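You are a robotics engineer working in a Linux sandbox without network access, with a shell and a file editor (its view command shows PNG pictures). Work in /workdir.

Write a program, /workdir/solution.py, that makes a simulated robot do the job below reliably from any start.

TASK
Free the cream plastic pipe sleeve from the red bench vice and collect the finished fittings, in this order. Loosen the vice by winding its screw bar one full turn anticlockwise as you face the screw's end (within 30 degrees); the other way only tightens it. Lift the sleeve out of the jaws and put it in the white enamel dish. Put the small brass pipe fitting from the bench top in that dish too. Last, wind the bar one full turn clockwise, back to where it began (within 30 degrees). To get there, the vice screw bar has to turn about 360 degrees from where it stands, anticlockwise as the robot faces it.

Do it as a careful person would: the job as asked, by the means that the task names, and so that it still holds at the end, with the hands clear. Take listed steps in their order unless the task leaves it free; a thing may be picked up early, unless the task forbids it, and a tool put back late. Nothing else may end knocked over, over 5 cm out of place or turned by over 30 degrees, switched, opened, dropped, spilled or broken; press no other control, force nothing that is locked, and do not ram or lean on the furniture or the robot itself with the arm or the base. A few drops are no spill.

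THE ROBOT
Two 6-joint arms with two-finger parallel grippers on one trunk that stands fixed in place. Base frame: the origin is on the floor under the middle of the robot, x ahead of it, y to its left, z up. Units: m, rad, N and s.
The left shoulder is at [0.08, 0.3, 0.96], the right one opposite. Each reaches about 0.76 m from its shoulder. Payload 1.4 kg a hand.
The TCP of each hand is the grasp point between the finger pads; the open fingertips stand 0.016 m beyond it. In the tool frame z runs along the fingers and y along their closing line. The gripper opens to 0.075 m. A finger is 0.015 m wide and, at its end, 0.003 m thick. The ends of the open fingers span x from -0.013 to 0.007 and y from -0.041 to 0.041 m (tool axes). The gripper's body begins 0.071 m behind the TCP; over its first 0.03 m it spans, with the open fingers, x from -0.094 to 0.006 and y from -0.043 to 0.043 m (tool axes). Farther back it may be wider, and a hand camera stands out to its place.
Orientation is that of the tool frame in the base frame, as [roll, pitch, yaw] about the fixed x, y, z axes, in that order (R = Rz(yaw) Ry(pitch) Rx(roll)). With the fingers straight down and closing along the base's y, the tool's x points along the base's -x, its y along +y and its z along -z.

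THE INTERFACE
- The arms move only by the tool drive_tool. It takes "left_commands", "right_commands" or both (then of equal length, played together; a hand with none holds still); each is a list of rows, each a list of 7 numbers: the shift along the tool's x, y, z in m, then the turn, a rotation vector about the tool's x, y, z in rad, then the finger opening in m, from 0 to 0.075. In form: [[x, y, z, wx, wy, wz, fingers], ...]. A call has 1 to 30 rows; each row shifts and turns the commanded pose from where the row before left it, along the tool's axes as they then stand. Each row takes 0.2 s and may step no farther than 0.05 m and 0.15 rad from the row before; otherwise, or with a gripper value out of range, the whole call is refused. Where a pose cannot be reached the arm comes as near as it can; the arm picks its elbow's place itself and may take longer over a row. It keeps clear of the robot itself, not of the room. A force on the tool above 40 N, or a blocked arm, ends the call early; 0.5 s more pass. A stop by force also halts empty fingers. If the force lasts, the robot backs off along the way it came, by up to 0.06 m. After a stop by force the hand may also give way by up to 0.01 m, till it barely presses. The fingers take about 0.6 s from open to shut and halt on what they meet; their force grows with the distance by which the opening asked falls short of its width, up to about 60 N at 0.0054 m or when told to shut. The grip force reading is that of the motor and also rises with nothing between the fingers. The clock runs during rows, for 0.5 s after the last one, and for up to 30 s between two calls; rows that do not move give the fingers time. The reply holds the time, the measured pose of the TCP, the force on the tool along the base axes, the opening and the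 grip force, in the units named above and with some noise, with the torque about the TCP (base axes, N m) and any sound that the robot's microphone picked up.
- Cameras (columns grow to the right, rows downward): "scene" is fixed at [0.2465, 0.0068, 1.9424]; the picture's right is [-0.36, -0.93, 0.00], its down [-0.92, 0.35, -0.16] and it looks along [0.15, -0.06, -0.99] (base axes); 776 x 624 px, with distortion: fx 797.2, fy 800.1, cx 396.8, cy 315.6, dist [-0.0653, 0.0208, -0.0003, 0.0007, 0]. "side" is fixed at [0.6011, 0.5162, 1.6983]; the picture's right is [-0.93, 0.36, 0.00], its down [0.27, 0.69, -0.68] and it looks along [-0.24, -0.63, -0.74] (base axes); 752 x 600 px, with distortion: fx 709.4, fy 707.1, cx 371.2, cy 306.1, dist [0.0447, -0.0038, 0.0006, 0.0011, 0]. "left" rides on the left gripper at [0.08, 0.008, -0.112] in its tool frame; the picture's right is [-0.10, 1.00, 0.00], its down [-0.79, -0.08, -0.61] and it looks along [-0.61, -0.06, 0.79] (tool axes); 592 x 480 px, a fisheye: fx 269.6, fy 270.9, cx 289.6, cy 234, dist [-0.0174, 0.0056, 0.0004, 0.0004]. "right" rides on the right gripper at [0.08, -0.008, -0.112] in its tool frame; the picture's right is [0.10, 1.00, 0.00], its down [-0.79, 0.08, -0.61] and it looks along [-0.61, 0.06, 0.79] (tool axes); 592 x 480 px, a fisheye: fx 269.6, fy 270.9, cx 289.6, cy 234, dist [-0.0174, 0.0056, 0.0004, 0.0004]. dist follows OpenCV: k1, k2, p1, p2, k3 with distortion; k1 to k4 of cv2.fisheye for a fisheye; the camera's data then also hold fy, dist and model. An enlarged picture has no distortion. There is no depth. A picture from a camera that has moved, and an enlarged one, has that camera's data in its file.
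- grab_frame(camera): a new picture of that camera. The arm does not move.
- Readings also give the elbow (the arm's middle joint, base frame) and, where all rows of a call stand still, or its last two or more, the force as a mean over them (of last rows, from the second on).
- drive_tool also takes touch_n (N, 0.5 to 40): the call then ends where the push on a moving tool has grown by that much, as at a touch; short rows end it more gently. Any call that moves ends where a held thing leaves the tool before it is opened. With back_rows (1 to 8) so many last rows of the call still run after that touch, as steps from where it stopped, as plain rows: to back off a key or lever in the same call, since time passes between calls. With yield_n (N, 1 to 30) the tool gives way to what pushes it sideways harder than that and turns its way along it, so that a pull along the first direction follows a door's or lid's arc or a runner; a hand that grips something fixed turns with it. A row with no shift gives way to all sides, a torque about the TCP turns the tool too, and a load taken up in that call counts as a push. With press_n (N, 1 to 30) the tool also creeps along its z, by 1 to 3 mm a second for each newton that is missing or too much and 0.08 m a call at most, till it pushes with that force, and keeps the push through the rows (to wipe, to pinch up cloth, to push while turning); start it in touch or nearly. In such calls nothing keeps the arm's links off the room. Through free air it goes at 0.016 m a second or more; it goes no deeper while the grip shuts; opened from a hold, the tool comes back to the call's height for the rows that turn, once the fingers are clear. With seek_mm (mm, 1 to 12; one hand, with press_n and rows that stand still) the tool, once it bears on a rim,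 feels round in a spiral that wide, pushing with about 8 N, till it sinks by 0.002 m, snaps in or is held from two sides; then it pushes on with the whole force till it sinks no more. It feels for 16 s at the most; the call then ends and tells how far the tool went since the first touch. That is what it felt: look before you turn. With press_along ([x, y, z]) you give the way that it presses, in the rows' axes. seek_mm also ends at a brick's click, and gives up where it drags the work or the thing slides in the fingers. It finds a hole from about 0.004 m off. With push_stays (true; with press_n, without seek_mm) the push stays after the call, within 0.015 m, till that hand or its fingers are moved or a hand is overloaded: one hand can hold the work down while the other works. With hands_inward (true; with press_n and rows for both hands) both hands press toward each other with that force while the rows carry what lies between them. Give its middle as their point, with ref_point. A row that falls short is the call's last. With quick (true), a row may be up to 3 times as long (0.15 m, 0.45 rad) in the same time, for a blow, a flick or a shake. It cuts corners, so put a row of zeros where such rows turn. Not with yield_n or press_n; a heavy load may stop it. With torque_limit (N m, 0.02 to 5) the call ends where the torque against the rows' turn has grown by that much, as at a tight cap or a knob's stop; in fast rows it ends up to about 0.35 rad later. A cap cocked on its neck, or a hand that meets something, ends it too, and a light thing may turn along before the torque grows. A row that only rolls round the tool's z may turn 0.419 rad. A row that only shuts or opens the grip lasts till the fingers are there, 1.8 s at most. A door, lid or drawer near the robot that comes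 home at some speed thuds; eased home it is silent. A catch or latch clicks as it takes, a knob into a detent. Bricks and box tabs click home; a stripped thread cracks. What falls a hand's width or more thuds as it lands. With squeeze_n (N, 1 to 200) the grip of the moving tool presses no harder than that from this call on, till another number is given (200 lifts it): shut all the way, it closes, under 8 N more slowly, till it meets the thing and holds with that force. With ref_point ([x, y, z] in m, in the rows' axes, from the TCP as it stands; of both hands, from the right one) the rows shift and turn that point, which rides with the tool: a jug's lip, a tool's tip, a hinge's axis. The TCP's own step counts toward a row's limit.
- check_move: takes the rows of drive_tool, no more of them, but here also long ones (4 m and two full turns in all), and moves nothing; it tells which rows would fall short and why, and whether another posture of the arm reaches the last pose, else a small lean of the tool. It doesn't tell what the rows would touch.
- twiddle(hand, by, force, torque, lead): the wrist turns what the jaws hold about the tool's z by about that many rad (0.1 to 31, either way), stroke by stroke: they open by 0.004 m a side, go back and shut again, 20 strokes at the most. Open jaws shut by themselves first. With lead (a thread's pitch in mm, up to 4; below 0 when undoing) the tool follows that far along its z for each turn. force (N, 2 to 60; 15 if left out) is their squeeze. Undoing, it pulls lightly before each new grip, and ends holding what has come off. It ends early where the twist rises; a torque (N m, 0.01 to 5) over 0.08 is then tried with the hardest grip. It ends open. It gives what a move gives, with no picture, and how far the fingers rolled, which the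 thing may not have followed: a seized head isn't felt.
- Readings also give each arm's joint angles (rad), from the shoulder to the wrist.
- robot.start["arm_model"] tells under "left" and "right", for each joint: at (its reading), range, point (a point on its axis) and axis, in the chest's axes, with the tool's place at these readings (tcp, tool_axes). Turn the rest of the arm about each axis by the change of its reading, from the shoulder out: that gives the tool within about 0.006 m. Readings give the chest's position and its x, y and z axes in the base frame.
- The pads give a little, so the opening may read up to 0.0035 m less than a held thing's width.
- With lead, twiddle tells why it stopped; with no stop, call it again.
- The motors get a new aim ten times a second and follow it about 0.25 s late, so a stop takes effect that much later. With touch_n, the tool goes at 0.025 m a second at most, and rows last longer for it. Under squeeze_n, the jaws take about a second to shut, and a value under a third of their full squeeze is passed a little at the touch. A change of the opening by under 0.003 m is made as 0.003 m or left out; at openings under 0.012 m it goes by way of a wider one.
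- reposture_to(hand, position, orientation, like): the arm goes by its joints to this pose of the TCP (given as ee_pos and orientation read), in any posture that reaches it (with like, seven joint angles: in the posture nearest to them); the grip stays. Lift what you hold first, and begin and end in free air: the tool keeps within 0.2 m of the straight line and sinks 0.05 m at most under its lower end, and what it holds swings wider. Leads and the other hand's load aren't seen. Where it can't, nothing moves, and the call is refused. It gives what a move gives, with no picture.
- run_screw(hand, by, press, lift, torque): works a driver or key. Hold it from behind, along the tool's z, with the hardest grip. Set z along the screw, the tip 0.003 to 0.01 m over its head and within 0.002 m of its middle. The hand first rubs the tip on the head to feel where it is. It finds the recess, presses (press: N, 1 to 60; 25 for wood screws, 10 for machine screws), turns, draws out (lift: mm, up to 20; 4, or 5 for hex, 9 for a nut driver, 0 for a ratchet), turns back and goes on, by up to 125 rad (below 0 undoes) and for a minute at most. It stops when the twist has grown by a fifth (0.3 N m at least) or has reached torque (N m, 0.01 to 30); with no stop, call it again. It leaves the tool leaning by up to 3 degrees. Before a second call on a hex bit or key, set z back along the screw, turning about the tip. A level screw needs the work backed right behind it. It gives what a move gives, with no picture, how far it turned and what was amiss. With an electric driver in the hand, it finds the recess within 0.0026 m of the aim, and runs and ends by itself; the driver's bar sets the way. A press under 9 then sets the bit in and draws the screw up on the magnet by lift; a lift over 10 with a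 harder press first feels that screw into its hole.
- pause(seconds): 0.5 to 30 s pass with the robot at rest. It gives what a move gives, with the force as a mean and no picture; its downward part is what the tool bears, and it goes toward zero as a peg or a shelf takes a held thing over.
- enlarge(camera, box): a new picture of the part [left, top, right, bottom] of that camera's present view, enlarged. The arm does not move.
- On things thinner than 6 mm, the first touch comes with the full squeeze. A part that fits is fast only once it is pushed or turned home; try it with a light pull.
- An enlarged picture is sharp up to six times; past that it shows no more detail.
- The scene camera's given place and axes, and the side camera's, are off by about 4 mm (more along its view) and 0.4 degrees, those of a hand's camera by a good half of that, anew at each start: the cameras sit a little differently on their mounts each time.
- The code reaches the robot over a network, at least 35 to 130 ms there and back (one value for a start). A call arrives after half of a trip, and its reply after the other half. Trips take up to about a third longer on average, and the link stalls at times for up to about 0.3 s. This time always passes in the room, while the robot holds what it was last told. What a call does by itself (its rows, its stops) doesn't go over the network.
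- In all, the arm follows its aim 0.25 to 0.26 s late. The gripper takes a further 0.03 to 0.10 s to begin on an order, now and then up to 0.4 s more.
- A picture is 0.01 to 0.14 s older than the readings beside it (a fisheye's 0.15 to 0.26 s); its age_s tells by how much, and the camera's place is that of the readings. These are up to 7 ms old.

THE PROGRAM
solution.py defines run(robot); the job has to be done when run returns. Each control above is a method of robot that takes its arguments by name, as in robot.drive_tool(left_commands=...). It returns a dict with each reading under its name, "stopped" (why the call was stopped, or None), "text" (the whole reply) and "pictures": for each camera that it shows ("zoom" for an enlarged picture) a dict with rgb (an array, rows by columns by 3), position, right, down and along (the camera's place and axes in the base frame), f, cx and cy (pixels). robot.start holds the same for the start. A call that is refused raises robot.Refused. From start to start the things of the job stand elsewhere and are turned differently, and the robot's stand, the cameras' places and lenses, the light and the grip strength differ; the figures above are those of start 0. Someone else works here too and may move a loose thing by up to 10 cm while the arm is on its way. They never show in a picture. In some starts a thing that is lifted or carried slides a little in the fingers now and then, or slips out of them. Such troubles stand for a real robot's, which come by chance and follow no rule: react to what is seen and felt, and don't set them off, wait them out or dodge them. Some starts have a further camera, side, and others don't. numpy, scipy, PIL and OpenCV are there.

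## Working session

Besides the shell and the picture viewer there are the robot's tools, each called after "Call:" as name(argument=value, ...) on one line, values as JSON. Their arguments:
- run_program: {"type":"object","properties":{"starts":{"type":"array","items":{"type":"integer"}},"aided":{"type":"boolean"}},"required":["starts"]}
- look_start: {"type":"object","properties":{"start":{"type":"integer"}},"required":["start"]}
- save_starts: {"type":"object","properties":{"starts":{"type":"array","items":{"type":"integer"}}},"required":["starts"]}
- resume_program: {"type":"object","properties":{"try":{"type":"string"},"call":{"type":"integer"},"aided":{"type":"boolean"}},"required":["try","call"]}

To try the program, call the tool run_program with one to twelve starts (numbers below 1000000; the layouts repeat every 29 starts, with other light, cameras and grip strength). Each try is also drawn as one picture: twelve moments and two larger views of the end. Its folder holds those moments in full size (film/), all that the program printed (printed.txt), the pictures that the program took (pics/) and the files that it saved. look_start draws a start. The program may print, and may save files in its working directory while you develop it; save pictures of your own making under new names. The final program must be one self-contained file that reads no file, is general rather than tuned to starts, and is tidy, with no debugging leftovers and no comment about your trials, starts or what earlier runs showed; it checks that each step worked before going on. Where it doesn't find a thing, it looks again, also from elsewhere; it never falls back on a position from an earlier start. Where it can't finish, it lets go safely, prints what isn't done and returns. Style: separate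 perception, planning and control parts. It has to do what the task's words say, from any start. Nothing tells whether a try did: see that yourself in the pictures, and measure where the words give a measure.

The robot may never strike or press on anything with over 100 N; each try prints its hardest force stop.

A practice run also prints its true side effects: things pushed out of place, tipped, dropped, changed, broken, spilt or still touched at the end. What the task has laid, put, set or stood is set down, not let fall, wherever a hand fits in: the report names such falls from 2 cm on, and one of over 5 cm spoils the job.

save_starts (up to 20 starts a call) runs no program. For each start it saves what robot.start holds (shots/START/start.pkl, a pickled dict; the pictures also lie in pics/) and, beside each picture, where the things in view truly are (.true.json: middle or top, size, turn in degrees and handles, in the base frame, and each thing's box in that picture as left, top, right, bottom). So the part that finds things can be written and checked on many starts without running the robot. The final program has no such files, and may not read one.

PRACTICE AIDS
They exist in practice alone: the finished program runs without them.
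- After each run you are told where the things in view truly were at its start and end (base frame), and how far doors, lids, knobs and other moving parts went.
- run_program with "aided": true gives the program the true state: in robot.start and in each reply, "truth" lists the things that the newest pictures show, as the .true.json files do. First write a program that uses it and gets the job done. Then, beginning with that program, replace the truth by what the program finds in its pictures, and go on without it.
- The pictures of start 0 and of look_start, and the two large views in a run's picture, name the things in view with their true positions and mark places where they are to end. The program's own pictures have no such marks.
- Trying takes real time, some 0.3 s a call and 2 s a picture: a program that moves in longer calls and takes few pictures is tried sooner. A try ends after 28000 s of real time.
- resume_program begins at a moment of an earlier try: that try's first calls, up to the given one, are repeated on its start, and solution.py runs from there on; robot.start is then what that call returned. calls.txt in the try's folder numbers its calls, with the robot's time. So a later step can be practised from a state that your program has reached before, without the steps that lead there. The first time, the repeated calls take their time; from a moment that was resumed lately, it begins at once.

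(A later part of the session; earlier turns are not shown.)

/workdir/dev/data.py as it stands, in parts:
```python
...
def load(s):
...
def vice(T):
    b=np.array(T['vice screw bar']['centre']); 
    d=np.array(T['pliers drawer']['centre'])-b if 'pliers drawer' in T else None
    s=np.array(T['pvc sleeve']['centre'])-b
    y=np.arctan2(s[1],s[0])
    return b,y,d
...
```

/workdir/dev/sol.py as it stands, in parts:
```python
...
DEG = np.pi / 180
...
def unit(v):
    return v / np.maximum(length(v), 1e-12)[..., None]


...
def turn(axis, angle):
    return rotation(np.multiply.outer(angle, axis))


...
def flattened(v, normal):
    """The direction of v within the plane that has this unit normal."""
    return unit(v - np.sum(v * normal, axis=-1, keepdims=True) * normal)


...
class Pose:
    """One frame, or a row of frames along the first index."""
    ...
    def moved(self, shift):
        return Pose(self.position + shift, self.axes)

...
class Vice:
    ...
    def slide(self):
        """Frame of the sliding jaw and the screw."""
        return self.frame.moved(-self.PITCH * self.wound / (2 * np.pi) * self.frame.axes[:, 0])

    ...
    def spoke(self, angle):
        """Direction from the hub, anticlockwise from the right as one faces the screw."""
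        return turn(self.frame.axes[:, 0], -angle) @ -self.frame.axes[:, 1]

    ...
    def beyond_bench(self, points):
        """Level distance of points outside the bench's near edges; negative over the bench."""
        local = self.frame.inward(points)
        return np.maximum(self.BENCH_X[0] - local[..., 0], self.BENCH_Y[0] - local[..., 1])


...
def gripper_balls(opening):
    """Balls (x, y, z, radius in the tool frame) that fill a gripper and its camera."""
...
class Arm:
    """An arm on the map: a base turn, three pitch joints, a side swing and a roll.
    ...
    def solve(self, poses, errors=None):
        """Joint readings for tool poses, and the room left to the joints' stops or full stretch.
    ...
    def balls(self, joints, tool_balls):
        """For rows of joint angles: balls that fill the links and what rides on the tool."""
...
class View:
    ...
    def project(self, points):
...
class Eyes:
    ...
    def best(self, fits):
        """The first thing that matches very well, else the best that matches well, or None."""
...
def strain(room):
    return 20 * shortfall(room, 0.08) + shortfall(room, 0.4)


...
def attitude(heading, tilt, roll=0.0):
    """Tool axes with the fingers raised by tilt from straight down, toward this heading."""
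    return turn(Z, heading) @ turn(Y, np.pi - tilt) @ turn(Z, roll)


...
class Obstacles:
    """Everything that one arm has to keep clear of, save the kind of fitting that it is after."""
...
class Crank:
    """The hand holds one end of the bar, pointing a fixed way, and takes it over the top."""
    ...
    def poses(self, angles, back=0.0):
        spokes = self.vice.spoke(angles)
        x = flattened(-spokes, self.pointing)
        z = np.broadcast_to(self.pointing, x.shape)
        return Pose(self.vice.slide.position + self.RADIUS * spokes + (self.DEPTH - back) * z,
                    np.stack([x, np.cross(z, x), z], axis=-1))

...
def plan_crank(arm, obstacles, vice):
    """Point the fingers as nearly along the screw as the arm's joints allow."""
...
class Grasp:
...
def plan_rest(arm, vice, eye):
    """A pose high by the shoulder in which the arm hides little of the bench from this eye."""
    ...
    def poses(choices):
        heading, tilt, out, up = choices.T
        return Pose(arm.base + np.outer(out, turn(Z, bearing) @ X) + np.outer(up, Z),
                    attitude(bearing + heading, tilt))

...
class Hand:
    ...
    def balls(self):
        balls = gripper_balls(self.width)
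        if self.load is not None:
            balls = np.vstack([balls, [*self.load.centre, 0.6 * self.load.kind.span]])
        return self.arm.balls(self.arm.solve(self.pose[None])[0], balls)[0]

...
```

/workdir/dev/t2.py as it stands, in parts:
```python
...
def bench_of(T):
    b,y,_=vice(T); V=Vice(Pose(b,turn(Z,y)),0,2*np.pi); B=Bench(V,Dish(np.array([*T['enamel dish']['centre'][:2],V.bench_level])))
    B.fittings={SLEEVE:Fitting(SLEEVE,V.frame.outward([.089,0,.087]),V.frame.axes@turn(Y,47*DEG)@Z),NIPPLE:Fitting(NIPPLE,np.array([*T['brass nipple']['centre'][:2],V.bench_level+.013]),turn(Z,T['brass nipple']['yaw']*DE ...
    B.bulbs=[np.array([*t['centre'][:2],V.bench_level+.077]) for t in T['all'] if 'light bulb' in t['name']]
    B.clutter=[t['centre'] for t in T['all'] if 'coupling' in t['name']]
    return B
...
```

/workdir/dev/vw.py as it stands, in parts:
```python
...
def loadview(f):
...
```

```bash
cd /workdir && sed -E 's/ +/ /g; s/\[ /[/g' runs/022_start1000/log.txt | awk '/== wind/{p=1} /== collect/{p=0} p' | cut -c1-200; grep VICE runs/022_start1000/log.txt
```

```text
 31.3 #18 == wind 
 31.3 #18 crank R 515.7 [100. -0. 0.]
 31.3 #18 crank L 9.5 [79.1 -45.7 -40.7]
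 32.5 #19 send l 1 at [-117. 142.7 147.5] err [1.9 -0.4 1.8] [0.2 -0.4 0.1] f [-0.7 0.1 0.8] w 0.0420
 32.5 #19 == make_stroke left
 36.5 #20 send l 15 at [-36.7 -36.2 21.5] err [1.5 -0.1 2.2] [-0.6 -0.1 -0.1] f [-2. 1.9 1.3] w 0.0420
 36.5 #21 PLACE left Vice 0.74 [-4.4 -0.9 -2.8 -0.8 -0.2 -0.7] err [5.2 1.5 -2.5 3.5 2.9 -0.5]
 36.5 #21 BAR thought 0.0 read 0.5 clarity 0.66 true -0.4
 38.6 #22 send l 6 at [-23.7 -43.3 13.2] err [0.3 -0.4 3.2] [-0.1 -0.1 0.3] f [-2.7 1.1 1.1] w 0.0420
 38.6 #22 reach miss [1.2 0.2 -1. -0.5 0. -0.3]
 40.7 #23 send l 7 at [-2.6 -53.2 -3.7] err [-2.3 0.9 -1.9] [0.3 0.6 0.2] f [-3.6 1.7 0.5] w 0.0420
 42.3 #24 send l 5 at [-1.8 -55.9 -0.3] err [-2. 0.6 -2.4] [0.3 0.4 0. ] f [-2.8 0.4 -0.5] w 0.0420
 42.3 #24 reach miss [0.3 -0. 1.6 -0.1 -0. 0.2]
 45.9 #25 send l 1 at [-2. -56.9 -1.4] err [-1.4 -0.4 -3.5] [0. 0.7 -0.1] f [-1.4 -1. -0.6] w 0.0098
 51.9 #26 TEXT ['stopped in row 26 (left hand): the held thing left the tool; the commanded pose is now the measured one']
 51.9 #26 SETBACK it is not in the fingers
 53.0 #27 send l 1 at [-26. 31.6 36.9] err [-2.8 2.2 -9.6] [0.2 2.4 0.9] f [-3.3 0.2 0.7] w 0.0420
 55.2 #28 send l 8 at [-50.6 45.8 65.1] err [2.8 3.5 3.5] [0.7 -0.6 1.2] f [3.1 1.2 0. ] w 0.0420
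 56.1 #29 send l 1 at [-50.6 45.8 65.1] err [2.8 3.5 3.5] [0.7 -0.6 1.2] f [2.6 2. 0.7] w 0.0420
 56.1 #29 == make_stroke left
 59.1 #30 send l 10 at [-37.6 53.6 66.8] err [-0. 3.1 -1.4] [0.2 -0.1 1.3] f [-2.7 1.2 -1.2] w 0.0420
 59.1 #31 PLACE left Vice 0.94 [-0.4 1.5 -1. 0.4 0.2 -0.2] err [3.7 -1.4 -6.5 1.8 3.2 -0.2]
 59.1 #31 BAR thought 120.9 read 114.4 clarity 0.72 true 115.9
 61.2 #32 send l 6 at [-25.6 39.2 59.9] err [-2.4 4.2 -5.1] [0.5 0.6 1.5] f [-2. 1.3 -2.1] w 0.0420
 63.0 #33 send l 5 at [-24. 37. 63.3] err [-1.6 4.6 -4.6] [0.5 0.9 1.5] f [-3.6 0.3 -2.6] w 0.0420
 63.0 #33 reach miss [-0.2 -0.7 0.2 -0.1 -0.5 0. ]
 65.1 #34 send l 7 at [-4.8 25.9 51.6] err [-3.4 4.6 -5.7] [0.5 1.1 1.7] f [-3.3 -0.3 -1.8] w 0.0420
 66.7 #35 send l 5 at [-2.7 24.8 53.1] err [-2.7 5.3 -5. ] [0.6 1. 1.6] f [-4.4 -0.7 -2.6] w 0.0420
 66.7 #35 reach miss [-0.4 -0.7 -0.3 -0.1 0.1 0. ]
 69.8 #36 send l 1 at [-2.8 24.2 53.9] err [-2.4 4.8 -4.1] [0.6 0.8 1.5] f [-2.7 -0.5 0.8] w 0.0109
 74.0 #37 send l 18 at [-1.8 58.7 -10.3] err [1.1 5. 4.7] [0.9 -0.6 1.2] f [-1.5 1.5 3.2] w 0.0109
 75.0 #38 send l 1 at [-2.1 59.1 -13.2] err [0.6 5.1 1.8] [0.7 -0.3 1.2] f [0.7 0.9 0.8] w 0.0420
 77.3 #39 send l 8 at [-30.5 73.4 7.9] err [1.9 4. 3.5] [0.8 -0.5 1.3] f [3.4 1.2 1. ] w 0.0420
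 77.3 #40 PLACE left Vice 0.91 [0.2 0.4 1. 0.3 0. -0.2] err [6.4 -3.7 -9.1 0.9 3.2 -0. ]
 77.3 #40 BAR thought 190.0 read 186.5 clarity 0.83 true 188.0
 78.4 #41 send l 1 at [-30.9 73.1 6.9] err [2. 4. 3.5] [0.8 -0.5 1.3] f [3.2 0.7 0.4] w 0.0420
 78.4 #41 == make_stroke left
 86.7 #43 send l 33 at [-35.6 -33.2 27.9] err [2.8 4.7 2.1] [-0.2 -0.1 1.2] f [-0.9 0.6 1.6] w 0.0420
 86.7 #44 PLACE left Vice 0.74 [-2.4 -0.7 -0.4 -0.7 -0.4 -0. ] err [7.7 0.5 -1.9 3.4 3.1 -0.1]
 86.7 #44 BAR thought 186.5 read 191.0 clarity 0.63 true 188.0
 88.6 #45 send l 5 at [-26.7 -40.1 21.4] err [0.2 6.2 0.9] [1. -0.1 1.4] f [-2.8 0.6 0.9] w 0.0420
 88.6 #45 reach miss [2.6 -1.5 1.1 -1.2 0.1 -0.1]
 90.7 #46 send l 7 at [-4.9 -52.6 8.9] err [-1.4 7.7 -1.9] [1. 0.4 1.7] f [-3.9 1.2 1.1] w 0.0420
 92.3 #47 send l 5 at [-4. -55.8 11.6] err [0. 7.3 -1.3] [0.7 0.4 1.6] f [-2.1 0.7 0.9] w 0.0420
 92.3 #47 reach miss [-1.1 0.1 0. 0.3 -0.1 -0. ]
 95.3 #48 send l 1 at [-6.1 -56.7 8.7] err [-0.9 5.2 -4.2] [0.8 1.2 0.8] f [-1.8 0.1 -0.5] w 0.0101
101.0 #49 TEXT ['stopped in row 25 (left hand): the held thing left the tool; the commanded pose is now the measured one']
101.0 #49 SETBACK it is not in the fingers
102.0 #50 send l 1 at [-27.5 37.2 33. ] err [-1.6 3.2 -5.3] [0.3 1.3 1.1] f [-1. -0.8 0.4] w 0.0416
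104.3 #51 send l 8 at [-52.9 51.5 59.2] err [3.4 4. 5.7] [0.8 -0.9 1.3] f [2.5 1.9 1.4] w 0.0416
105.2 #52 send l 1 at [-52.9 51.5 59.2] err [3.4 4. 5.7] [0.8 -0.9 1.3] f [2.2 2.1 1.8] w 0.0416
105.2 #52 == make_stroke left
108.1 #53 send l 8 at [-40.3 62.7 61.1] err [-0.2 4.1 -1. ] [0.3 0. 1.4] f [-3. 0.1 0.4] w 0.0416
108.1 #54 PLACE left Vice 0.95 [0.5 0.8 -1.8 0.3 0.1 0. ] err [5.2 -1.4 -6.7 1.5 3.6 -0.1]
108.1 #54 BAR thought 311.2 read 306.7 clarity 0.76 true 308.2
110.3 #55 send l 6 at [-28.3 49.4 54.8] err [-2. 5.3 -3.5] [0.3 0.7 1.8] f [-3.1 -0.1 -0.9] w 0.0416
110.3 #55 reach miss [2. -1.2 2.5 0. -0.8 -0.4]
112.3 #56 send l 7 at [-6.6 34.9 46.9] err [-1.8 5.3 -3.1] [0.6 0.7 1.7] f [-2.6 -0.5 -1.4] w 0.0416
112.3 #56 reach miss [-0.1 0. -0.4 -0.4 -0. 0.1]
115.2 #57 send l 1 at [-5.8 34.5 47.1] err [-0.9 5.6 -2.9] [0.5 0.7 1.6] f [-1.3 -1.3 -0.5] w 0.0109
118.6 #58 send l 14 at [-4.2 59.2 -3.2] err [1.7 3.5 1.5] [1.5 0.5 0.3] f [1.9 0.7 0.1] w 0.0109
119.7 #59 send l 1 at [-3.5 59.2 -2. ] err [2.1 3.9 2.7] [0.8 0.1 0.6] f [0.5 -0.4 2.5] w 0.0420
121.9 #60 send l 8 at [-32.1 76.6 16. ] err [3. 4.9 5.4] [0.7 -0.8 1.3] f [3.2 1.4 -0.4] w 0.0420
121.9 #61 PLACE left Vice 0.87 [1. -0.1 -0.1 0.1 0.3 -0. ] err [6.3 -3.3 -8.9 0.9 3.3 -0. ]
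121.9 #61 BAR thought 363.0 read 360.0 clarity 0.86 true 361.5
223.8 #114 == wind 
223.8 #114 crank R 112.0 [100. -0. 0.]
223.8 #114 crank L 9.2 [77.2 -44.6 -45.4]
226.7 #115 send l 1 at [-117.6 146.1 147.8] err [-0.7 1.5 2. ] [0.5 0.3 1.3] f [-0.2 2.2 0.1] w 0.0430
226.7 #115 == make_stroke left
231.9 #116 send l 21 at [-38.9 82.1 25.4] err [0.3 5.3 4. ] [1. -0.1 1.4] f [0.3 1.3 1.2] w 0.0430
231.9 #117 PLACE left Vice 0.93 [2.6 0.1 -1.3 -0.2 0.2 0.6] err [5.4 -3.8 -9. 0.7 3.2 -0.1]
231.9 #117 BAR thought 360.0 read 359.5 clarity 0.83 true 361.5
234.0 #118 send l 6 at [-27.9 70.1 12.2] err [0.2 5.7 2.8] [0.7 -0.2 1.4] f [-2.2 0.4 2.1] w 0.0430
234.0 #118 reach miss [0.2 -0.4 1.2 0.3 0. -0. ]
236.1 #119 send l 7 at [-10.4 60.7 -5.1] err [-3.5 5.9 -3.7] [0.2 0.6 1.8] f [-2.6 -0.6 1.1] w 0.0430
237.9 #120 send l 5 at [-6.8 58. 1.7] err [-1.8 6.4 -1. ] [0.5 0.4 1.5] f [1.3 -0.1 -2.6] w 0.0430
237.9 #120 reach miss [-0.4 -0.5 -0.3 -0.1 -0. 0.2]
240.9 #121 send l 1 at [-8.1 58.6 -1.7] err [-2.9 6. -4.5] [0.2 1.3 1.4] f [-3.2 -0.6 0.7] w 0.0112
249.4 #123 send l 33 at [1.9 -66.5 8.3] err [11.6 -3.5 13.4] [-4.8 -3.8 0.5] f [5. -2.7 0.8] w 0.0140
250.4 #124 send l 1 at [2.3 -58.1 3.8] err [6.4 3. 8.6] [-1.2 -1.6 0.7] f [1. -2.1 1.2] w 0.0420
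252.6 #125 send l 8 at [-26.3 -37.3 13. ] err [4.5 6.2 0.2] [0.6 -0. 1.1] f [4.2 -1. -0.8] w 0.0420
252.6 #126 PLACE left Vice 0.72 [0.8 -2.5 0.7 -0.4 0.1 -0.1] err [5. 1.3 -3. 3. 2.7 -0.1]
252.6 #126 BAR thought 187.1 read 202.1 clarity 0.77 true 192.5
253.7 #127 send l 1 at [-25.1 -35. 12.2] err [4.5 6.2 0.2] [0.6 -0. 1.1] f [3.7 -0.3 -1.4] w 0.0420
253.7 #127 == make_stroke left
256.4 #128 send l 8 at [-35.4 -25.7 42.2] err [-0.3 7.5 -1. ] [1.2 0.4 1.2] f [-1.6 1.9 -0.3] w 0.0420
256.4 #129 PLACE left Vice 0.69 [-0.4 2.2 -0.6 -0.4 -0.2 0.5] err [5.2 -0.4 -2.8 3.3 2.8 -0.6]
256.4 #129 BAR thought 202.1 read 194.1 clarity 0.63 true 192.5
258.6 #130 send l 7 at [-24.6 -42.8 30.2] err [0.3 7.8 2.3] [0.6 -0.3 1.7] f [-2.2 -0.4 0.7] w 0.0420
258.6 #130 reach miss [-0.7 -0.3 -3.2 0.6 0.6 -0.4]
260.8 #131 send l 7 at [-5. -51.4 12.6] err [-1.7 9.7 0. ] [0.6 0.1 1.6] f [-6.1 1.7 -0.8] w 0.0420
262.6 #132 send l 5 at [-4.5 -53.8 14.5] err [-1.4 9.9 0.2] [0.4 0.2 1.6] f [-3.8 0.5 -0.4] w 0.0420
262.6 #132 reach miss [0.1 -0.6 0.3 0.2 -0.2 0.1]
266.1 #133 send l 1 at [-6.5 -55.8 11.2] err [-1.5 7. -3.1] [0.4 0.9 1. ] f [-1.1 -0.1 1.5] w 0.0098
268.3 #134 send l 8 at [-3. -55.1 -12.2] err [1.5 0.3 0.8] [-2.4 -0.3 0.5] f [0.5 -2.6 1.3] w 0.0098
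269.4 #135 send l 1 at [-0.1 -52.9 -10.2] err [2.1 4. 2.7] [-0.4 -0.4 0.7] f [-0.4 -1.5 1.9] w 0.0420
271.6 #136 send l 8 at [-26.6 -35. 3.3] err [3.6 6.5 -1. ] [0.5 0. 1.1] f [1.7 -0.8 -0.9] w 0.0420
271.6 #137 PLACE left Vice 0.65 [-2. -2. 0.5 0.3 0.2 -0.6] err [7.5 0.8 -2.8 3.1 2.6 -0. ]
271.6 #137 BAR thought 167.5 read 182.5 clarity 0.77 true 170.1
272.7 #138 send l 1 at [-23.8 -35. 2.8] err [3.6 6.5 -1. ] [0.5 0. 1.1] f [2.8 -0.4 -1.5] w 0.0420
272.7 #138 == make_stroke left
281.5 #140 send l 35 at [-35.9 82.6 20. ] err [0.1 5.8 1.1] [1.2 0.6 1.3] f [2.2 -1.4 1.5] w 0.0420
281.5 #141 PLACE left Vice 0.69 [2.9 1.5 -0.9 0.4 -0.1 0.4] err [5.2 -4.8 -8.8 0.9 3.3 -0.4]
281.5 #141 BAR thought 182.5 read 171.5 clarity 0.86 true 170.1
283.6 #142 send l 6 at [-27.4 71.5 15.7] err [-3.1 5.9 -4.6] [0.4 0.8 1.8] f [-2.6 -1. -2. ] w 0.0420
285.2 #143 send l 5 at [-25. 69.6 21.8] err [-2.7 6.1 -2.7] [0.1 0.5 1.8] f [-1.9 -2.2 -2.1] w 0.0420
285.2 #143 reach miss [0.4 -0.3 -0.4 0.5 0.2 -0.1]
287.2 #144 send l 7 at [-6. 58.3 9.5] err [-4.5 5.9 -2.5] [0.2 0.7 1.7] f [-4.1 -0.8 -0.5] w 0.0420
287.2 #144 reach miss [1.9 0.3 -0.2 -0. -0.2 0.1]
290.1 #145 send l 1 at [-5.2 57.5 9.6] err [-3.3 5.8 -2.4] [0.4 0.8 1.3] f [-0.8 1.4 0. ] w 0.0112
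297.6 #147 send l 31 at [4.8 -66.2 9.1] err [11.3 -3.1 13.3] [-4.8 -3.8 0.4] f [-0.4 0.7 0.7] w 0.0136
298.6 #148 send l 1 at [5. -56.1 3.6] err [4.8 4.4 7.4] [-1.1 -1.5 0.9] f [0.1 0.1 1.2] w 0.0416
300.8 #149 send l 8 at [-22.6 -37.5 14. ] err [5.2 6.7 0.4] [0.6 -0.2 1.2] f [5.5 -0.6 -1.2] w 0.0416
300.8 #150 PLACE left Vice 0.68 [-0. -1.5 0.6 -0.3 0.1 -0.3] err [5.1 1.5 -3.2 3. 2.8 -0.1]
300.8 #150 BAR thought 7.9 read 24.4 clarity 0.77 true 13.3
301.9 #151 send l 1 at [-21.5 -36.4 13.4] err [5.2 6.7 0.4] [0.6 -0.2 1.2] f [3.6 -1. -0.8] w 0.0416
301.9 #151 == make_stroke left
304.8 #152 send l 9 at [-32.7 -24.4 43. ] err [-0.8 7.6 -2.3] [1. 0. 1.4] f [-0.3 0.1 -0.1] w 0.0416
304.8 #153 PLACE left Vice 0.70 [-0.3 2.2 -0.7 -0.3 -0.2 0.6] err [5.3 -0.5 -3.1 3.3 2.9 -0.6]
304.8 #153 BAR thought 24.4 read 15.4 clarity 0.66 true 13.3
307.1 #154 send l 7 at [-22.1 -40. 30.2] err [-2.2 9.3 -0.2] [0.7 0.2 1.8] f [-1.9 0.3 2.3] w 0.0416
307.1 #154 reach miss [1.4 -1.8 -2.1 0.4 -0.4 -0.4]
309.1 #155 send l 7 at [-1.6 -53.2 15.3] err [-2.5 10.1 -0.9] [0.9 0.6 1.7] f [-3.6 1.6 0.3] w 0.0416
309.1 #155 reach miss [0.5 -0.8 0.7 -0.2 -0.4 0.1]
312.0 #156 send l 1 at [-3.9 -55.8 12.6] err [-2.4 6.5 -3.5] [0.4 1.1 0.7] f [-1.8 -0.4 1.1] w 0.0101
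313.8 #157 send l 6 at [-1.3 -56.9 -3.8] err [0.9 -0.7 -0.1] [-1.9 -0.1 -0. ] f [-2.6 -1.7 2.1] w 0.0101
314.9 #158 send l 1 at [3. -52.7 -1.3] err [1.2 5.4 2.3] [-0.3 -0.3 0.8] f [-1.5 -0.4 1.2] w 0.0420
317.1 #159 send l 8 at [-23.4 -36.8 14.1] err [4. 6.6 0.4] [0.6 -0.2 1.2] f [4. -0.6 -0.6] w 0.0420
317.1 #160 PLACE left Vice 0.72 [-3. -1.4 0.8 0. 0.3 -0.8] err [8.4 0.6 -3.3 3.3 2.6 0.1]
317.1 #160 BAR thought -3.8 read -0.8 clarity 0.67 true -1.3
321.5 #161 send l 15 at [-116.7 145.8 144.4] err [0.2 2. -1.4] [0.7 0.3 1.4] f [0.5 -0.4 -1.6] w 0.0420
321.5 #161 END cpu 32
  0.0 #2 VICE True [444.7 274.  953.3] [ 0.7 -0.   6.3]
 13.2 #9 VICE True [444.6 273.9 953.4] [ 0.6 -0.1  6.4]
```

Call:
save_starts(starts=[1000])

```text
shots/1000: start.pkl, pics/000_scene.true.json, pics/000_right.true.json, pics/000_left.true.json, pics/000_side.true.json
```

```bash
cd /workdir && grep -h ' crank ' runs/0{13,14,20}_*/log.txt /dev/null | awk '$5<40' | wc -l; for d in runs/0{13,14,20}_*; do echo -n "$(basename $d) "; grep ' crank ' $d/log.txt | sed -E 's/ +/ /g' | awk '$5<60' | sort -k5 -g | head -1 | cut -d'#' -f2; done; cat dev/t2.py | head -40; cat dev/vw.py
```

```text
57
013_start22 18 crank R 1.9 [ 92.8 -9.8 -35.8]
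013_start24 18 crank R 1.2 [ 96.6 -0. -25.9]
013_start35 18 crank R 0.2 [ 98.8 0. -15.6]
013_start46 18 crank R 1.1 [ 96.6 0. -25.9]
013_start51 18 crank R 0.1 [99.9 0. -5.2]
013_start53 18 crank R 3.6 [ 84.7 18. -50. ]
013_start56 18 crank R 0.3 [ 98.8 0. -15.6]
013_start67 18 crank R 2.1 [ 91.4 0. -40.7]
014_start15 18 crank R 0.2 [ 98.8 0. -15.6]
014_start4 18 crank R 2.8 [ 86.6 -0. -50. ]
014_start47 22 crank R 1.9 [ 91.4 0. -40.7]
014_start61 18 crank R 2.1 [ 91.4 -0. -40.7]
014_start80 18 crank R 1.9 [ 92.8 9.8 -35.8]
014_start82 18 crank R 0.1 [ 99.5 -0. -10.5]
014_start90 18 crank R 2.1 [ 91.4 0. -40.7]
014_start94 18 crank R 0.0 [99.9 0. -5.2]
020_start10 18 crank R 2.3 [ 89.1 0. -45.4]
020_start11 18 crank R 2.0 [ 91.4 0. -40.7]
020_start12 18 crank R 2.2 [ 90.9 -9.5 -40.7]
020_start13 18 crank R 1.7 [ 93.4 0. -35.8]
020_start14 18 crank R 3.6 [ 99.5 -0. -10.5]
020_start16 18 crank R 2.3 [ 89.1 -0. -45.4]
020_start5 17 crank R 22.0 [ 99.5 -0. -10.5]
020_start6 18 crank R 2.2 [ 90.9 9.5 -40.7]
020_start7 18 crank R 2.0 [ 92.8 -9.8 -35.8]
020_start9 18 crank R 2.0 [ 91.4 0. -40.7]
from sol import *; from data import *
import time,sys
np.set_printoptions(precision=3,suppress=True,linewidth=170)
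def bench_of(T):
    b,y,_=vice(T); V=Vice(Pose(b,turn(Z,y)),0,2*np.pi); B=Bench(V,Dish(np.array([*T['enamel dish']['centre'][:2],V.bench_level])))
    B.fittings={SLEEVE:Fitting(SLEEVE,V.frame.outward([.089,0,.087]),V.frame.axes@turn(Y,47*DEG)@Z),NIPPLE:Fitting(NIPPLE,np.array([*T['brass nipple']['centre'][:2],V.bench_level+.013]),turn(Z,T['brass nipple']['yaw']*DEG)@X)}
    B.bulbs=[np.array([*t['centre'][:2],V.bench_level+.077]) for t in T['all'] if 'light bulb' in t['name']]
    B.clutter=[t['centre'] for t in T['all'] if 'coupling' in t['name']]
    return B
def tl(p): return '%2d/%2d'%(np.degrees(np.arccos(np.clip(-p.axes[2,2],-1,1))),abs(np.degrees(np.arcsin(p.axes[2,1]))))
def one(s):
    st,T=load(s); B=bench_of(T); A={h:Arm(st,h) for h in ('left','right')}; eye=np.array(st['pictures']['scene']['position']); t0=time.time()
    rest={h:A[h].balls(A[h].solve(plan_rest(A[h],B.vice,eye))[0][None],gripper_balls(.05))[0] for h in A}; oth={'left':'right','right':'left'}
    o='%2d '%s
    for h in A:
        c,k=plan_crank(A[h],Obstacles(B,rest[oth[h]]),B.vice); o+='%s %4.1f(%2d) '%(h[0],min(c,99),np.degrees(np.arccos(min(1,k.pointing@B.vice.frame.axes[:,0]))))
    for kind in (SLEEVE,NIPPLE):
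        P=[]
        for h in A:
            O=Obstacles(B,rest[oth[h]],kind)
            for e in ([False] if kind.hollow else [False,True]):
                c,g=plan_grasp(A[h],O,B.fittings[kind],e)
                if c<200:
                    c2,v,f=plan_into_dish(A[h],O,g,A['left'] if kind.hollow else None); P.append((c+c2,h,e,c,g,c2,v,f))
        if not P: o+='| none'; continue
        _,h,e,c,g,c2,v,f=min(P,key=lambda x:x[0]); B.fittings[kind]=f
        o+='| %s%s %5.1f %s d%2d  %5.1f %s off %2d fall %2d '%(h[0],'E' if e else ' ',c,tl(g.visit.pose),g.load.centre[2]*1000,min(c2,999),tl(v.pose),B.dish.off_centre(f.centre)*1000,1000*(f.centre[2]-B.dish.foot[2]-.005-kind.radius))
    return o+' %.0fs'%(time.time()-t0)
if __name__=='__main__':
    from multiprocessing import Pool
    for o in Pool(2).imap(one,[int(x) for x in sys.argv[1:]]): print(o)
from sol import *; import pickle,glob,os
np.set_printoptions(precision=1,suppress=True,linewidth=170)
def loadview(f):
    d=pickle.load(open(f,'rb')); P=d['pose']
    v=View(dict(rgb=cv2.imdecode(d['png'],1),position=P[0],right=P[1][:,0],down=P[1][:,1],along=P[1][:,2],f=d['focal'][0],fy=d['focal'][1],cx=d['centre'][0],cy=d['centre'][1],dist=d['dist'],model='fisheye' if d['fisheye'] else ''))
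    v.hidden=cv2.imdecode(d['hidden'],0); V=Vice(Pose(*d['vice'][:2]),*d['vice'][2:]); K={k.name:k for k in (SLEEVE,NIPPLE)}
    B=Bench(V,None if d['dish'] is None else Dish(d['dish']),{K[n]:Fitting(K[n],*x) for n,x in d['fit'].items()})
    d['true']=lambda n: V.frame.outward((np.array(d['T'][n]['centre'])-d['b'])@d['V'])
    w=None if d['zoom'] else wood_colour(v,V)
    if w is not None: WOOD[d['cam']]=w
    v.wood=WOOD.get(d['cam'],WOOD.get('scene'))
    return v,B,d
WOOD={}
```

```bash
cd /workdir/dev && cat data.py | head -20; python3 - <<'E'
from t2 import *
for s in (14,43,72,1000,5,34,63,92):
    st,T=load(s); B=bench_of(T); print(s,B.vice.frame.position, np.degrees(np.arctan2(*B.vice.frame.axes[1::-1,0])).round())
s=1000
st,T=load(s); B=bench_of(T); B.vice.wound=0; B.vice.frame=B.vice.frame.moved(.006*Z)
A={h:Arm(st,h) for h in ('left','right')}
a=A['left']; print(a.low,a.high,a.base)
k=Crank(B.vice,B.vice.frame.axes@unit(np.array([79.1,-45.7,-40.7])))
ang=np.arange(-15,196,15)*DEG
j,r=a.solve(k.poses(ang)); 
for x,jj,rr in zip(ang,j,r): print(int(round(x/DEG)),jj,round(rr,3))
E
```

```text
import json,pickle,numpy as np,os
def load(s):
    T={};L=[]
    for c in ['scene','side','left','right']:
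        try: t=json.load(open(f'/workdir/shots/{s}/pics/000_{c}.true.json'))
        except: continue
        for x in t['things']:
            T.setdefault(x['name'],x)
            if not any(y['centre']==x['centre'] for y in L): L.append(x)
    T['all']=L
    return pickle.load(open(f'/workdir/shots/{s}/start.pkl','rb')),T
def vice(T):
    b=np.array(T['vice screw bar']['centre']); 
    d=np.array(T['pliers drawer']['centre'])-b if 'pliers drawer' in T else None
    s=np.array(T['pvc sleeve']['centre'])-b
    y=np.arctan2(s[1],s[0])
    return b,y,d
ALL=sorted(int(x) for x in os.listdir('/workdir/shots'))
14 [0.368 0.135 0.945] 43.0
43 [0.444 0.274 0.947] 43.0
72 [0.436 0.062 0.949] 43.0
1000 [0.444 0.274 0.947] 43.0
5 [0.371 0.186 0.951] 41.0
34 [ 0.394 -0.131  0.938] -3.0
63 [0.371 0.186 0.954] 41.0
92 [0.371 0.186 0.949] 41.0
[-2.583 -1.536  0.035 -1.536  0.035 -2.059] [3.019 2.059 3.054 1.536 3.107 2.059] [0.06  0.3   0.919]
-15 [ 0.472  0.195  2.394 -0.493  2.196 -1.291] 0.66
0 [ 0.462  0.136  2.332 -0.375  2.187 -1.019] 0.722
15 [ 0.442  0.074  2.289 -0.276  2.17  -0.784] 0.766
30 [ 0.415  0.008  2.264 -0.195  2.146 -0.577] 0.79
45 [ 0.38  -0.061  2.257 -0.13   2.116 -0.386] 0.797
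60 [ 0.337 -0.133  2.268 -0.08   2.077 -0.202] 0.786
75 [ 0.283 -0.207  2.296 -0.047  2.03  -0.013] 0.758
90 [ 0.218 -0.281  2.342 -0.032  1.971  0.19 ] 0.712
105 [ 0.141 -0.352  2.406 -0.039  1.902  0.418] 0.648
120 [ 0.056 -0.414  2.489 -0.07   1.825  0.677] 0.565
135 [-0.026 -0.458  2.588 -0.133  1.75   0.965] 0.466
150 [-0.091 -0.474  2.696 -0.228  1.691  1.267] 0.359
165 [-0.125 -0.45   2.8   -0.358  1.66   1.563] 0.254
180 [-0.125 -0.375  2.89  -0.524  1.66   1.842] 0.165
195 [-0.093 -0.242  2.955 -0.72   1.689  2.102] -0.042
```

```bash
cd /workdir/dev && python3 - <<'E'
from vw import *
ims=[]
for n in (21,126,137,129):
    v,B,d=loadview('/workdir/runs/022_start1000/view%03d.pkl'%n)
    im=cv2.imread('/workdir/runs/022_start1000/fit%03d.jpg'%n)
    V=B.vice; t=(d['T']['vice screw bar']['now']-2160)*DEG
    for r in np.linspace(-.08,.08,33):
        p=v.project(V.slide.position+r*V.spoke(t)); cv2.circle(im,tuple(map(int,p)),1,(255,0,255),-1)
    ims.append(im)
cv2.imwrite('/workdir/v/bar1000.png',np.vstack([np.hstack(ims[:2]),np.hstack(ims[2:])]))
E
```

```text
(no output)
```

View /workdir/v/bar1000.png

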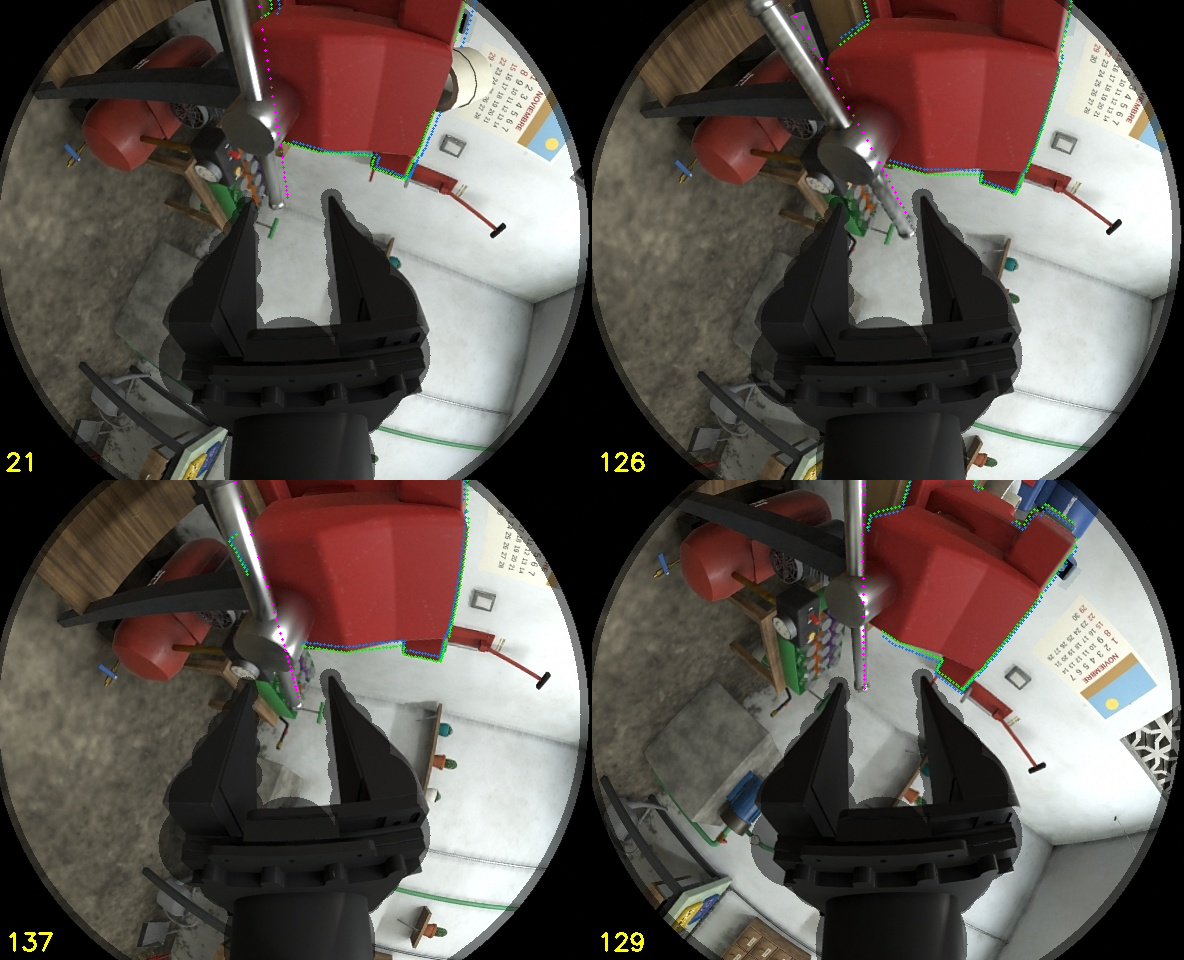

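```bash
cd /workdir/dev && cat > t10.py <<'E'
from t2 import *
def pt(V,ang,down,aside,fan):
    return V.frame.axes@turn(Z,aside-fan*np.cos(ang))@turn(Y,down)@X
def poses(V,ang,p,back):
    z=pt(V,ang,*p); sp=V.spoke(ang); x=flattened(-sp,z)
    return Pose(V.slide.position+.057*sp+(-.002-back)*z,np.stack([x,np.cross(z,x),z],-1))
seen=set()
for s in ALL:
    st,T=load(s); B=bench_of(T); V=B.vice; key=tuple(V.frame.position[:2].round(3))
    if key in seen: continue
    seen.add(key); A={h:Arm(st,h) for h in ('left','right')}; eye=np.array(st['pictures']['scene']['position'])
    rest={h:A[h].balls(A[h].solve(plan_rest(A[h],B.vice,eye))[0][None],gripper_balls(.05))[0] for h in A}; oth={'left':'right','right':'left'}
    P=[(*plan_crank(A[h],Obstacles(B,rest[oth[h]]),V),h) for h in A]; c,k,h=min(P,key=lambda x:x[0])
    l=k.pointing@V.frame.axes
    ang=np.linspace(-7*DEG,187*DEG,13); best=[]
    if c>2.5:
      for hh in A:
        for down in np.arange(0,46,3)*DEG:
            for aside in np.arange(-30,31,5)*DEG:
                for fan in np.arange(0,26,5)*DEG:
                    p=(down,aside,fan); room=min(A[hh].solve(poses(V,ang,p,b))[1].min() for b in (0,.038))
                    best.append((strain(room)+(np.hypot(down,1.5*np.hypot(aside,.5*fan))/(20*DEG))**2,hh,np.round(np.array(p)/DEG),round(room,2)))
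    print(s,key,int(np.degrees(np.arctan2(*V.frame.axes[1::-1,0]))),h,'%.1f'%c,'down %d aside %d'%(-np.degrees(np.arcsin(l[2])),np.degrees(np.arctan2(l[1],l[0]))), [ '%.0f'%p[0] for p in P], *[min((b for b in best if b[1]==hh),key=lambda x:x[0]) for hh in A if best])
E
python3 t10.py 2>&1 | sed 's/np.float64//g' | cut -c1-230
```

```text
0 ((0.374), (-0.187)) -5 right 2.4 down 26 aside 0 ['1041', '2']
1 ((0.376), (-0.161)) -4 right 2.4 down 26 aside 0 ['1279', '2']
2 ((0.525), (-0.19)) -4 right 0.3 down 9 aside 0 ['2', '0']
3 ((0.373), (-0.241)) -1 right 2.2 down 24 aside 0 ['1238', '2']
4 ((0.354), (-0.204)) -3 right 2.9 down 30 aside 0 ['1314', '3'] ((0.33494934439012847), 'left', array([ 0., -5.,  5.]), (0.24)) ((2.8590958408968836), 'right', array([30.,  0.,  0.]), (0.09))
5 ((0.371), (0.186)) 41 right 162.1 down 6 aside 0 ['198', '162'] ((215.81835492337635), 'left', array([ 12., -30.,   0.]), (-0.18)) ((0.11423742943889696), 'right', array([6., 0., 0.]), (0.34))
6 ((0.375), (-0.202)) 4 right 2.3 down 26 aside 0 ['1641', '2']
7 ((0.388), (-0.133)) 1 right 2.2 down 23 aside -6 ['1456', '2']
8 ((0.415), (0.116)) 41 right 0.2 down 6 aside 0 ['595', '0']
9 ((0.392), (-0.154)) 3 right 2.1 down 24 aside 0 ['1142', '2']
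10 ((0.382), (-0.236)) -6 right 2.4 down 26 aside 0 ['1477', '2']
11 ((0.373), (-0.139)) 4 right 2.1 down 24 aside 0 ['905', '2']
12 ((0.398), (-0.175)) -3 right 2.3 down 24 aside -6 ['1577', '2']
13 ((0.394), (-0.104)) 4 right 1.8 down 21 aside -6 ['1342', '2']
14 ((0.368), (0.135)) 43 right 0.8 down 9 aside 0 ['584', '1']
15 ((0.456), (0.086)) 45 right 0.2 down 6 aside 0 ['858', '0']
16 ((0.394), (-0.167)) 5 right 2.3 down 24 aside 5 ['1389', '2']
17 ((0.372), (-0.123)) 3 right 2.2 down 24 aside -6 ['1133', '2']
18 ((0.396), (-0.283)) 1 right 1.6 down 20 aside 0 ['811', '2']
19 ((0.435), (-0.179)) 4 right 1.3 down 18 aside 0 ['80', '1']
20 ((0.402), (-0.163)) -2 right 1.9 down 20 aside -6 ['784', '2']
21 ((0.384), (-0.162)) 5 right 2.0 down 24 aside 0 ['1203', '2']
22 ((0.401), (-0.32)) 5 right 1.9 down 21 aside -6 ['1615', '2']
23 ((0.369), (-0.149)) -1 right 2.4 down 26 aside 0 ['1203', '2']
24 ((0.452), (-0.196)) -5 right 1.4 down 18 aside 0 ['24', '1']
25 ((0.37), (-0.137)) -1 right 2.3 down 26 aside 0 ['1265', '2']
26 ((0.412), (-0.151)) 3 right 1.9 down 21 aside 0 ['862', '2']
27 ((0.403), (-0.097)) 1 right 1.4 down 14 aside -6 ['1082', '1']
28 ((0.463), (-0.275)) -3 right 0.8 down 9 aside 0 ['14', '1']
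30 ((0.417), (-0.265)) -5 right 1.7 down 21 aside 0 ['299', '2']
31 ((0.376), (-0.179)) -4 right 2.5 down 26 aside 0 ['1381', '2']
32 ((0.365), (0.165)) 44 right 11.2 down 6 aside 0 ['612', '11'] ((231.4098772807669), 'left', array([  6., -30.,   0.]), (-0.19)) ((0.15304941142447726), 'right', array([6., 0., 0.]), (0.3))
34 ((0.394), (-0.131)) -3 right 2.0 down 24 aside 0 ['1469', '2']
35 ((0.528), (-0.241)) 4 right 0.3 down 9 aside 0 ['173', '0']
36 ((0.391), (-0.233)) 1 right 2.2 down 23 aside 6 ['1228', '2']
43 ((0.444), (0.274)) 42 left 9.8 down 27 aside -36 ['10', '142'] ((10.097743545784466), 'left', array([ 24., -30.,   0.]), (0.05)) ((0.007005428203284159), 'right', array([0., 0., 0.]), (0.37))
46 ((0.431), (-0.269)) 3 right 1.1 down 14 aside 0 ['30', '1']
47 ((0.392), (-0.183)) 1 right 2.3 down 26 aside 0 ['1678', '2']
48 ((0.489), (-0.225)) 4 right 0.5 down 12 aside 0 ['8', '1']
51 ((0.504), (0.127)) 50 right 0.0 down 2 aside 0 ['3', '0']
53 ((0.357), (-0.138)) -5 right 3.7 down 29 aside 11 ['1519', '4'] ((0.25985812112773066), 'left', array([3., 0., 0.]), (0.21)) ((3.4069352751076067), 'right', array([30., 10.,  0.]), (0.09))
56 ((0.506), (-0.194)) 1 right 0.4 down 8 aside 0 ['4', '0']
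57 ((0.367), (-0.219)) -3 right 2.8 down 29 aside 0 ['1327', '3'] ((0.49041041275405783), 'left', array([ 0., -5.,  5.]), (0.18)) ((2.6932349822714525), 'right', array([27., -5., 10.]), (0.09))
65 ((0.66), (-0.093)) 46 right 0.0 down 3 aside 0 ['3123', '0']
72 ((0.436), (0.062)) 42 right 0.2 down 6 aside 0 ['934', '0']
75 ((0.378), (-0.222)) 3 right 2.1 down 24 aside 0 ['1367', '2']
80 ((0.392), (-0.221)) 4 right 2.2 down 24 aside 6 ['1586', '2']
82 ((0.58), (-0.043)) 39 right 0.1 down 6 aside 0 ['8', '0']
83 ((0.358), (0.165)) 43 right 1.9 down 8 aside 0 ['733', '2']
86 ((0.417), (-0.222)) -3 right 2.0 down 24 aside 0 ['790', '2']
90 ((0.375), (-0.141)) -1 right 2.3 down 26 aside 0 ['1119', '2']
93 ((0.574), (-0.187)) 4 right 0.2 down 9 aside 0 ['9', '0']
```

```bash
cd /workdir/dev && cat > t11.py <<'E'
from t2 import *
for s in (5,63,92,32,83,14,43,1000):
    st,T=load(s); B=bench_of(T); V=B.vice
    A={h:Arm(st,h) for h in ('left','right')}; eye=np.array(st['pictures']['scene']['position'])
    a=A['left']; r=plan_rest(a,V,eye)
    o='%d rest %s:'%(s,r.position)
    for hd in np.arange(-40,101,20):
        p=Pose(a.base+turn(Z,hd*DEG)@[.2,0,.18],attitude(hd*DEG,1.0))
        bl=a.balls(a.solve(p)[0][None],gripper_balls(.05))[0]
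        c,k=plan_crank(A['right'],Obstacles(B,bl),V)
        pts=bl[:,:3]; sh=eye+(pts-eye)*(V.bench_level-eye[2])/(pts[:,2:]-eye[2])
        o+=' %d:%.1f/%d'%(hd,c,1000*V.beyond_bench(sh).min())
    print(o)
E
python3 t11.py; grep -E ' send r|TEXT' ../runs/020_start5/log.txt | sed -E 's/ +/ /g' | sed -n 3,24p | cut -c1-140
```

```text
5 rest [0.248 0.232 1.099]: -40:1174.0/121 -20:162.1/45 0:1.1/-12 20:1.1/-43 40:1.1/-44 60:1.1/-45 80:1.1/-18 100:791.0/35
63 rest [0.26  0.3   1.099]: -40:1246.4/197 -20:205.1/121 0:0.8/63 20:0.8/31 40:0.8/25 60:0.8/28 80:0.8/57 100:817.2/111
92 rest [0.26  0.3   1.099]: -40:1121.4/309 -20:136.4/227 0:1.5/164 20:1.5/126 40:1.5/119 60:1.5/123 80:1.5/156 100:761.0/216
32 rest [0.248 0.232 1.099]: -40:219.4/120 -20:11.2/38 0:0.9/-24 20:0.9/-61 40:0.9/-66 60:0.9/-67 80:0.9/-43 100:620.5/9
83 rest [0.26  0.3   1.099]: -40:419.4/196 -20:27.4/116 0:1.9/52 20:1.9/13 40:1.9/3 60:1.9/6 80:1.9/34 100:923.1/90
14 rest [0.248 0.232 1.099]: -40:4.6/133 -20:0.8/49 0:0.8/-14 20:0.8/-50 40:0.8/-54 60:0.8/-55 80:0.8/-28 100:319.4/26
43 rest [0.26  0.3   1.099]: -40:696.6/236 -20:795.6/153 0:141.9/91 20:0.5/56 40:0.5/52 60:0.5/51 80:0.5/78 100:0.8/134
1000 rest [0.26  0.3   1.099]: -40:693.5/239 -20:789.4/157 0:142.2/94 20:0.5/59 40:0.5/56 60:0.5/55 80:0.5/82 100:0.9/137
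 24.2 #15 send r 16 at [-415.4 -285.5 137.4] err [ 2.4 1.6 -2.1] [-0.2 0.2 0.4] f [-0.2 1.4 -2.9] w 0.0749
 27.7 #18 send r 1 at [-416.1 -285.1 138.5] err [ 1.6 1.4 -1. ] [-0.2 0.2 0.4] f [ 1. 0.3 -2.7] w 0.0421
 32.8 #19 send r 20 at [-49.6 -58.4 4. ] err [-0.8 -2.5 -0.9] [-0.6 0.1 0.1] f [-1.6 -4.2 2.6] w 0.0421
 34.8 #21 send r 6 at [-27. -55.9 5.5] err [-0.5 -0.8 2.6] [-0.2 -0.3 0.2] f [-3.9 -3.9 1. ] w 0.0421
 36.8 #22 send r 7 at [ -3.4 -55.7 2.2] err [-2.4 -0.8 5.6] [ 0.4 -0.5 0. ] f [-1.5 -3.4 1.1] w 0.0421
 38.4 #23 send r 5 at [ -1.1 -56.2 -0.8] err [-1.9 0.4 5.1] [ 0.6 -0.5 -0.1] f [-2.9 -3.4 2.1] w 0.0421
 41.2 #24 send r 1 at [ -1. -56.3 -2.1] err [-1.8 0.4 3.8] [ 0.4 -0.3 -0.2] f [-1.7 -1.9 0.8] w 0.0121
 49.1 #26 send r 33 at [-4.2 57.1 1.7] err [0.5 0.7 5.5] [1.1 0.4 0.2] f [ 0.7 -0.3 2.1] w 0.0121
 50.1 #27 send r 1 at [-4.2 57.2 2. ] err [0.4 0.8 5.8] [0.9 0.3 0.2] f [-0.2 0.5 1.6] w 0.0417
 52.3 #28 send r 8 at [-41.5 55. -7.5] err [ 2.2 -0.5 -7.7] [-0.9 0.4 0.2] f [ 1.8 2.5 -0.8] w 0.0417
 53.3 #30 send r 1 at [-39.2 52.2 -6.9] err [ 2.2 -0.5 -7.7] [-0.9 0.4 0.2] f [ 1.2 3.3 -1.9] w 0.0417
 61.6 #32 send r 33 at [-52.3 -59.3 3.2] err [ 0.1 -3. -1. ] [-0.7 0.1 -0.4] f [-1.8 -2.6 2.7] w 0.0417
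 63.7 #34 send r 6 at [-31.4 -54.7 6.6] err [-1.5 -1.3 3.3] [ 0.2 -0.6 -0.2] f [-2.6 -3. 2.7] w 0.0417
 65.3 #35 send r 5 at [-30.7 -55.7 2.4] err [-1.5 -0.2 2.6] [ 0.2 -0.5 0. ] f [-2.7 -1.6 2.5] w 0.0417
 67.3 #36 send r 7 at [ -6.1 -57.2 2. ] err [-2.2 -1.2 5.1] [ 0.5 -0.6 0. ] f [-3.7 -3.5 2.6] w 0.0417
 68.9 #37 send r 5 at [ -4.9 -57.3 -2. ] err [-1.8 -1.1 3.1] [ 0.4 -0.4 0. ] f [-0.9 -1.3 1.3] w 0.0417
 71.9 #38 send r 1 at [ -4.1 -57.3 -1.7] err [-1.2 -0.6 3.4] [ 0.4 -0.4 0. ] f [-1.8 -1.8 1.3] w 0.0121
 79.7 #40 send r 33 at [-6.4 56.9 3.7] err [1.2 1.1 7.5] [1.6 0.5 0. ] f [ 0.9 -0.9 2.4] w 0.0121
 80.7 #41 send r 1 at [-6.4 56.9 4.2] err [1.2 1.1 8. ] [1.2 0.3 0. ] f [0.8 0.6 1.3] w 0.0417
 82.9 #42 send r 8 at [-43.3 56.2 -8. ] err [ 2.4 1.2 -8.2] [-0.8 0.4 0.2] f [ 1.3 5.3 -2.5] w 0.0417
 89.2 #44 send r 25 at [-417.4 -287.1 137. ] err [ 2.1 -1. -2.5] [-0.4 0.4 0.3] f [-0.6 1.8 -1.7] w 0.0417
215.2 #109 send r 1 at [-417.3 -287.2 137.1] err [ 2.2 -1. -2.4] [-0.4 0.4 0.3] f [ 0.7 0.4 -2.2] w 0.0417
```

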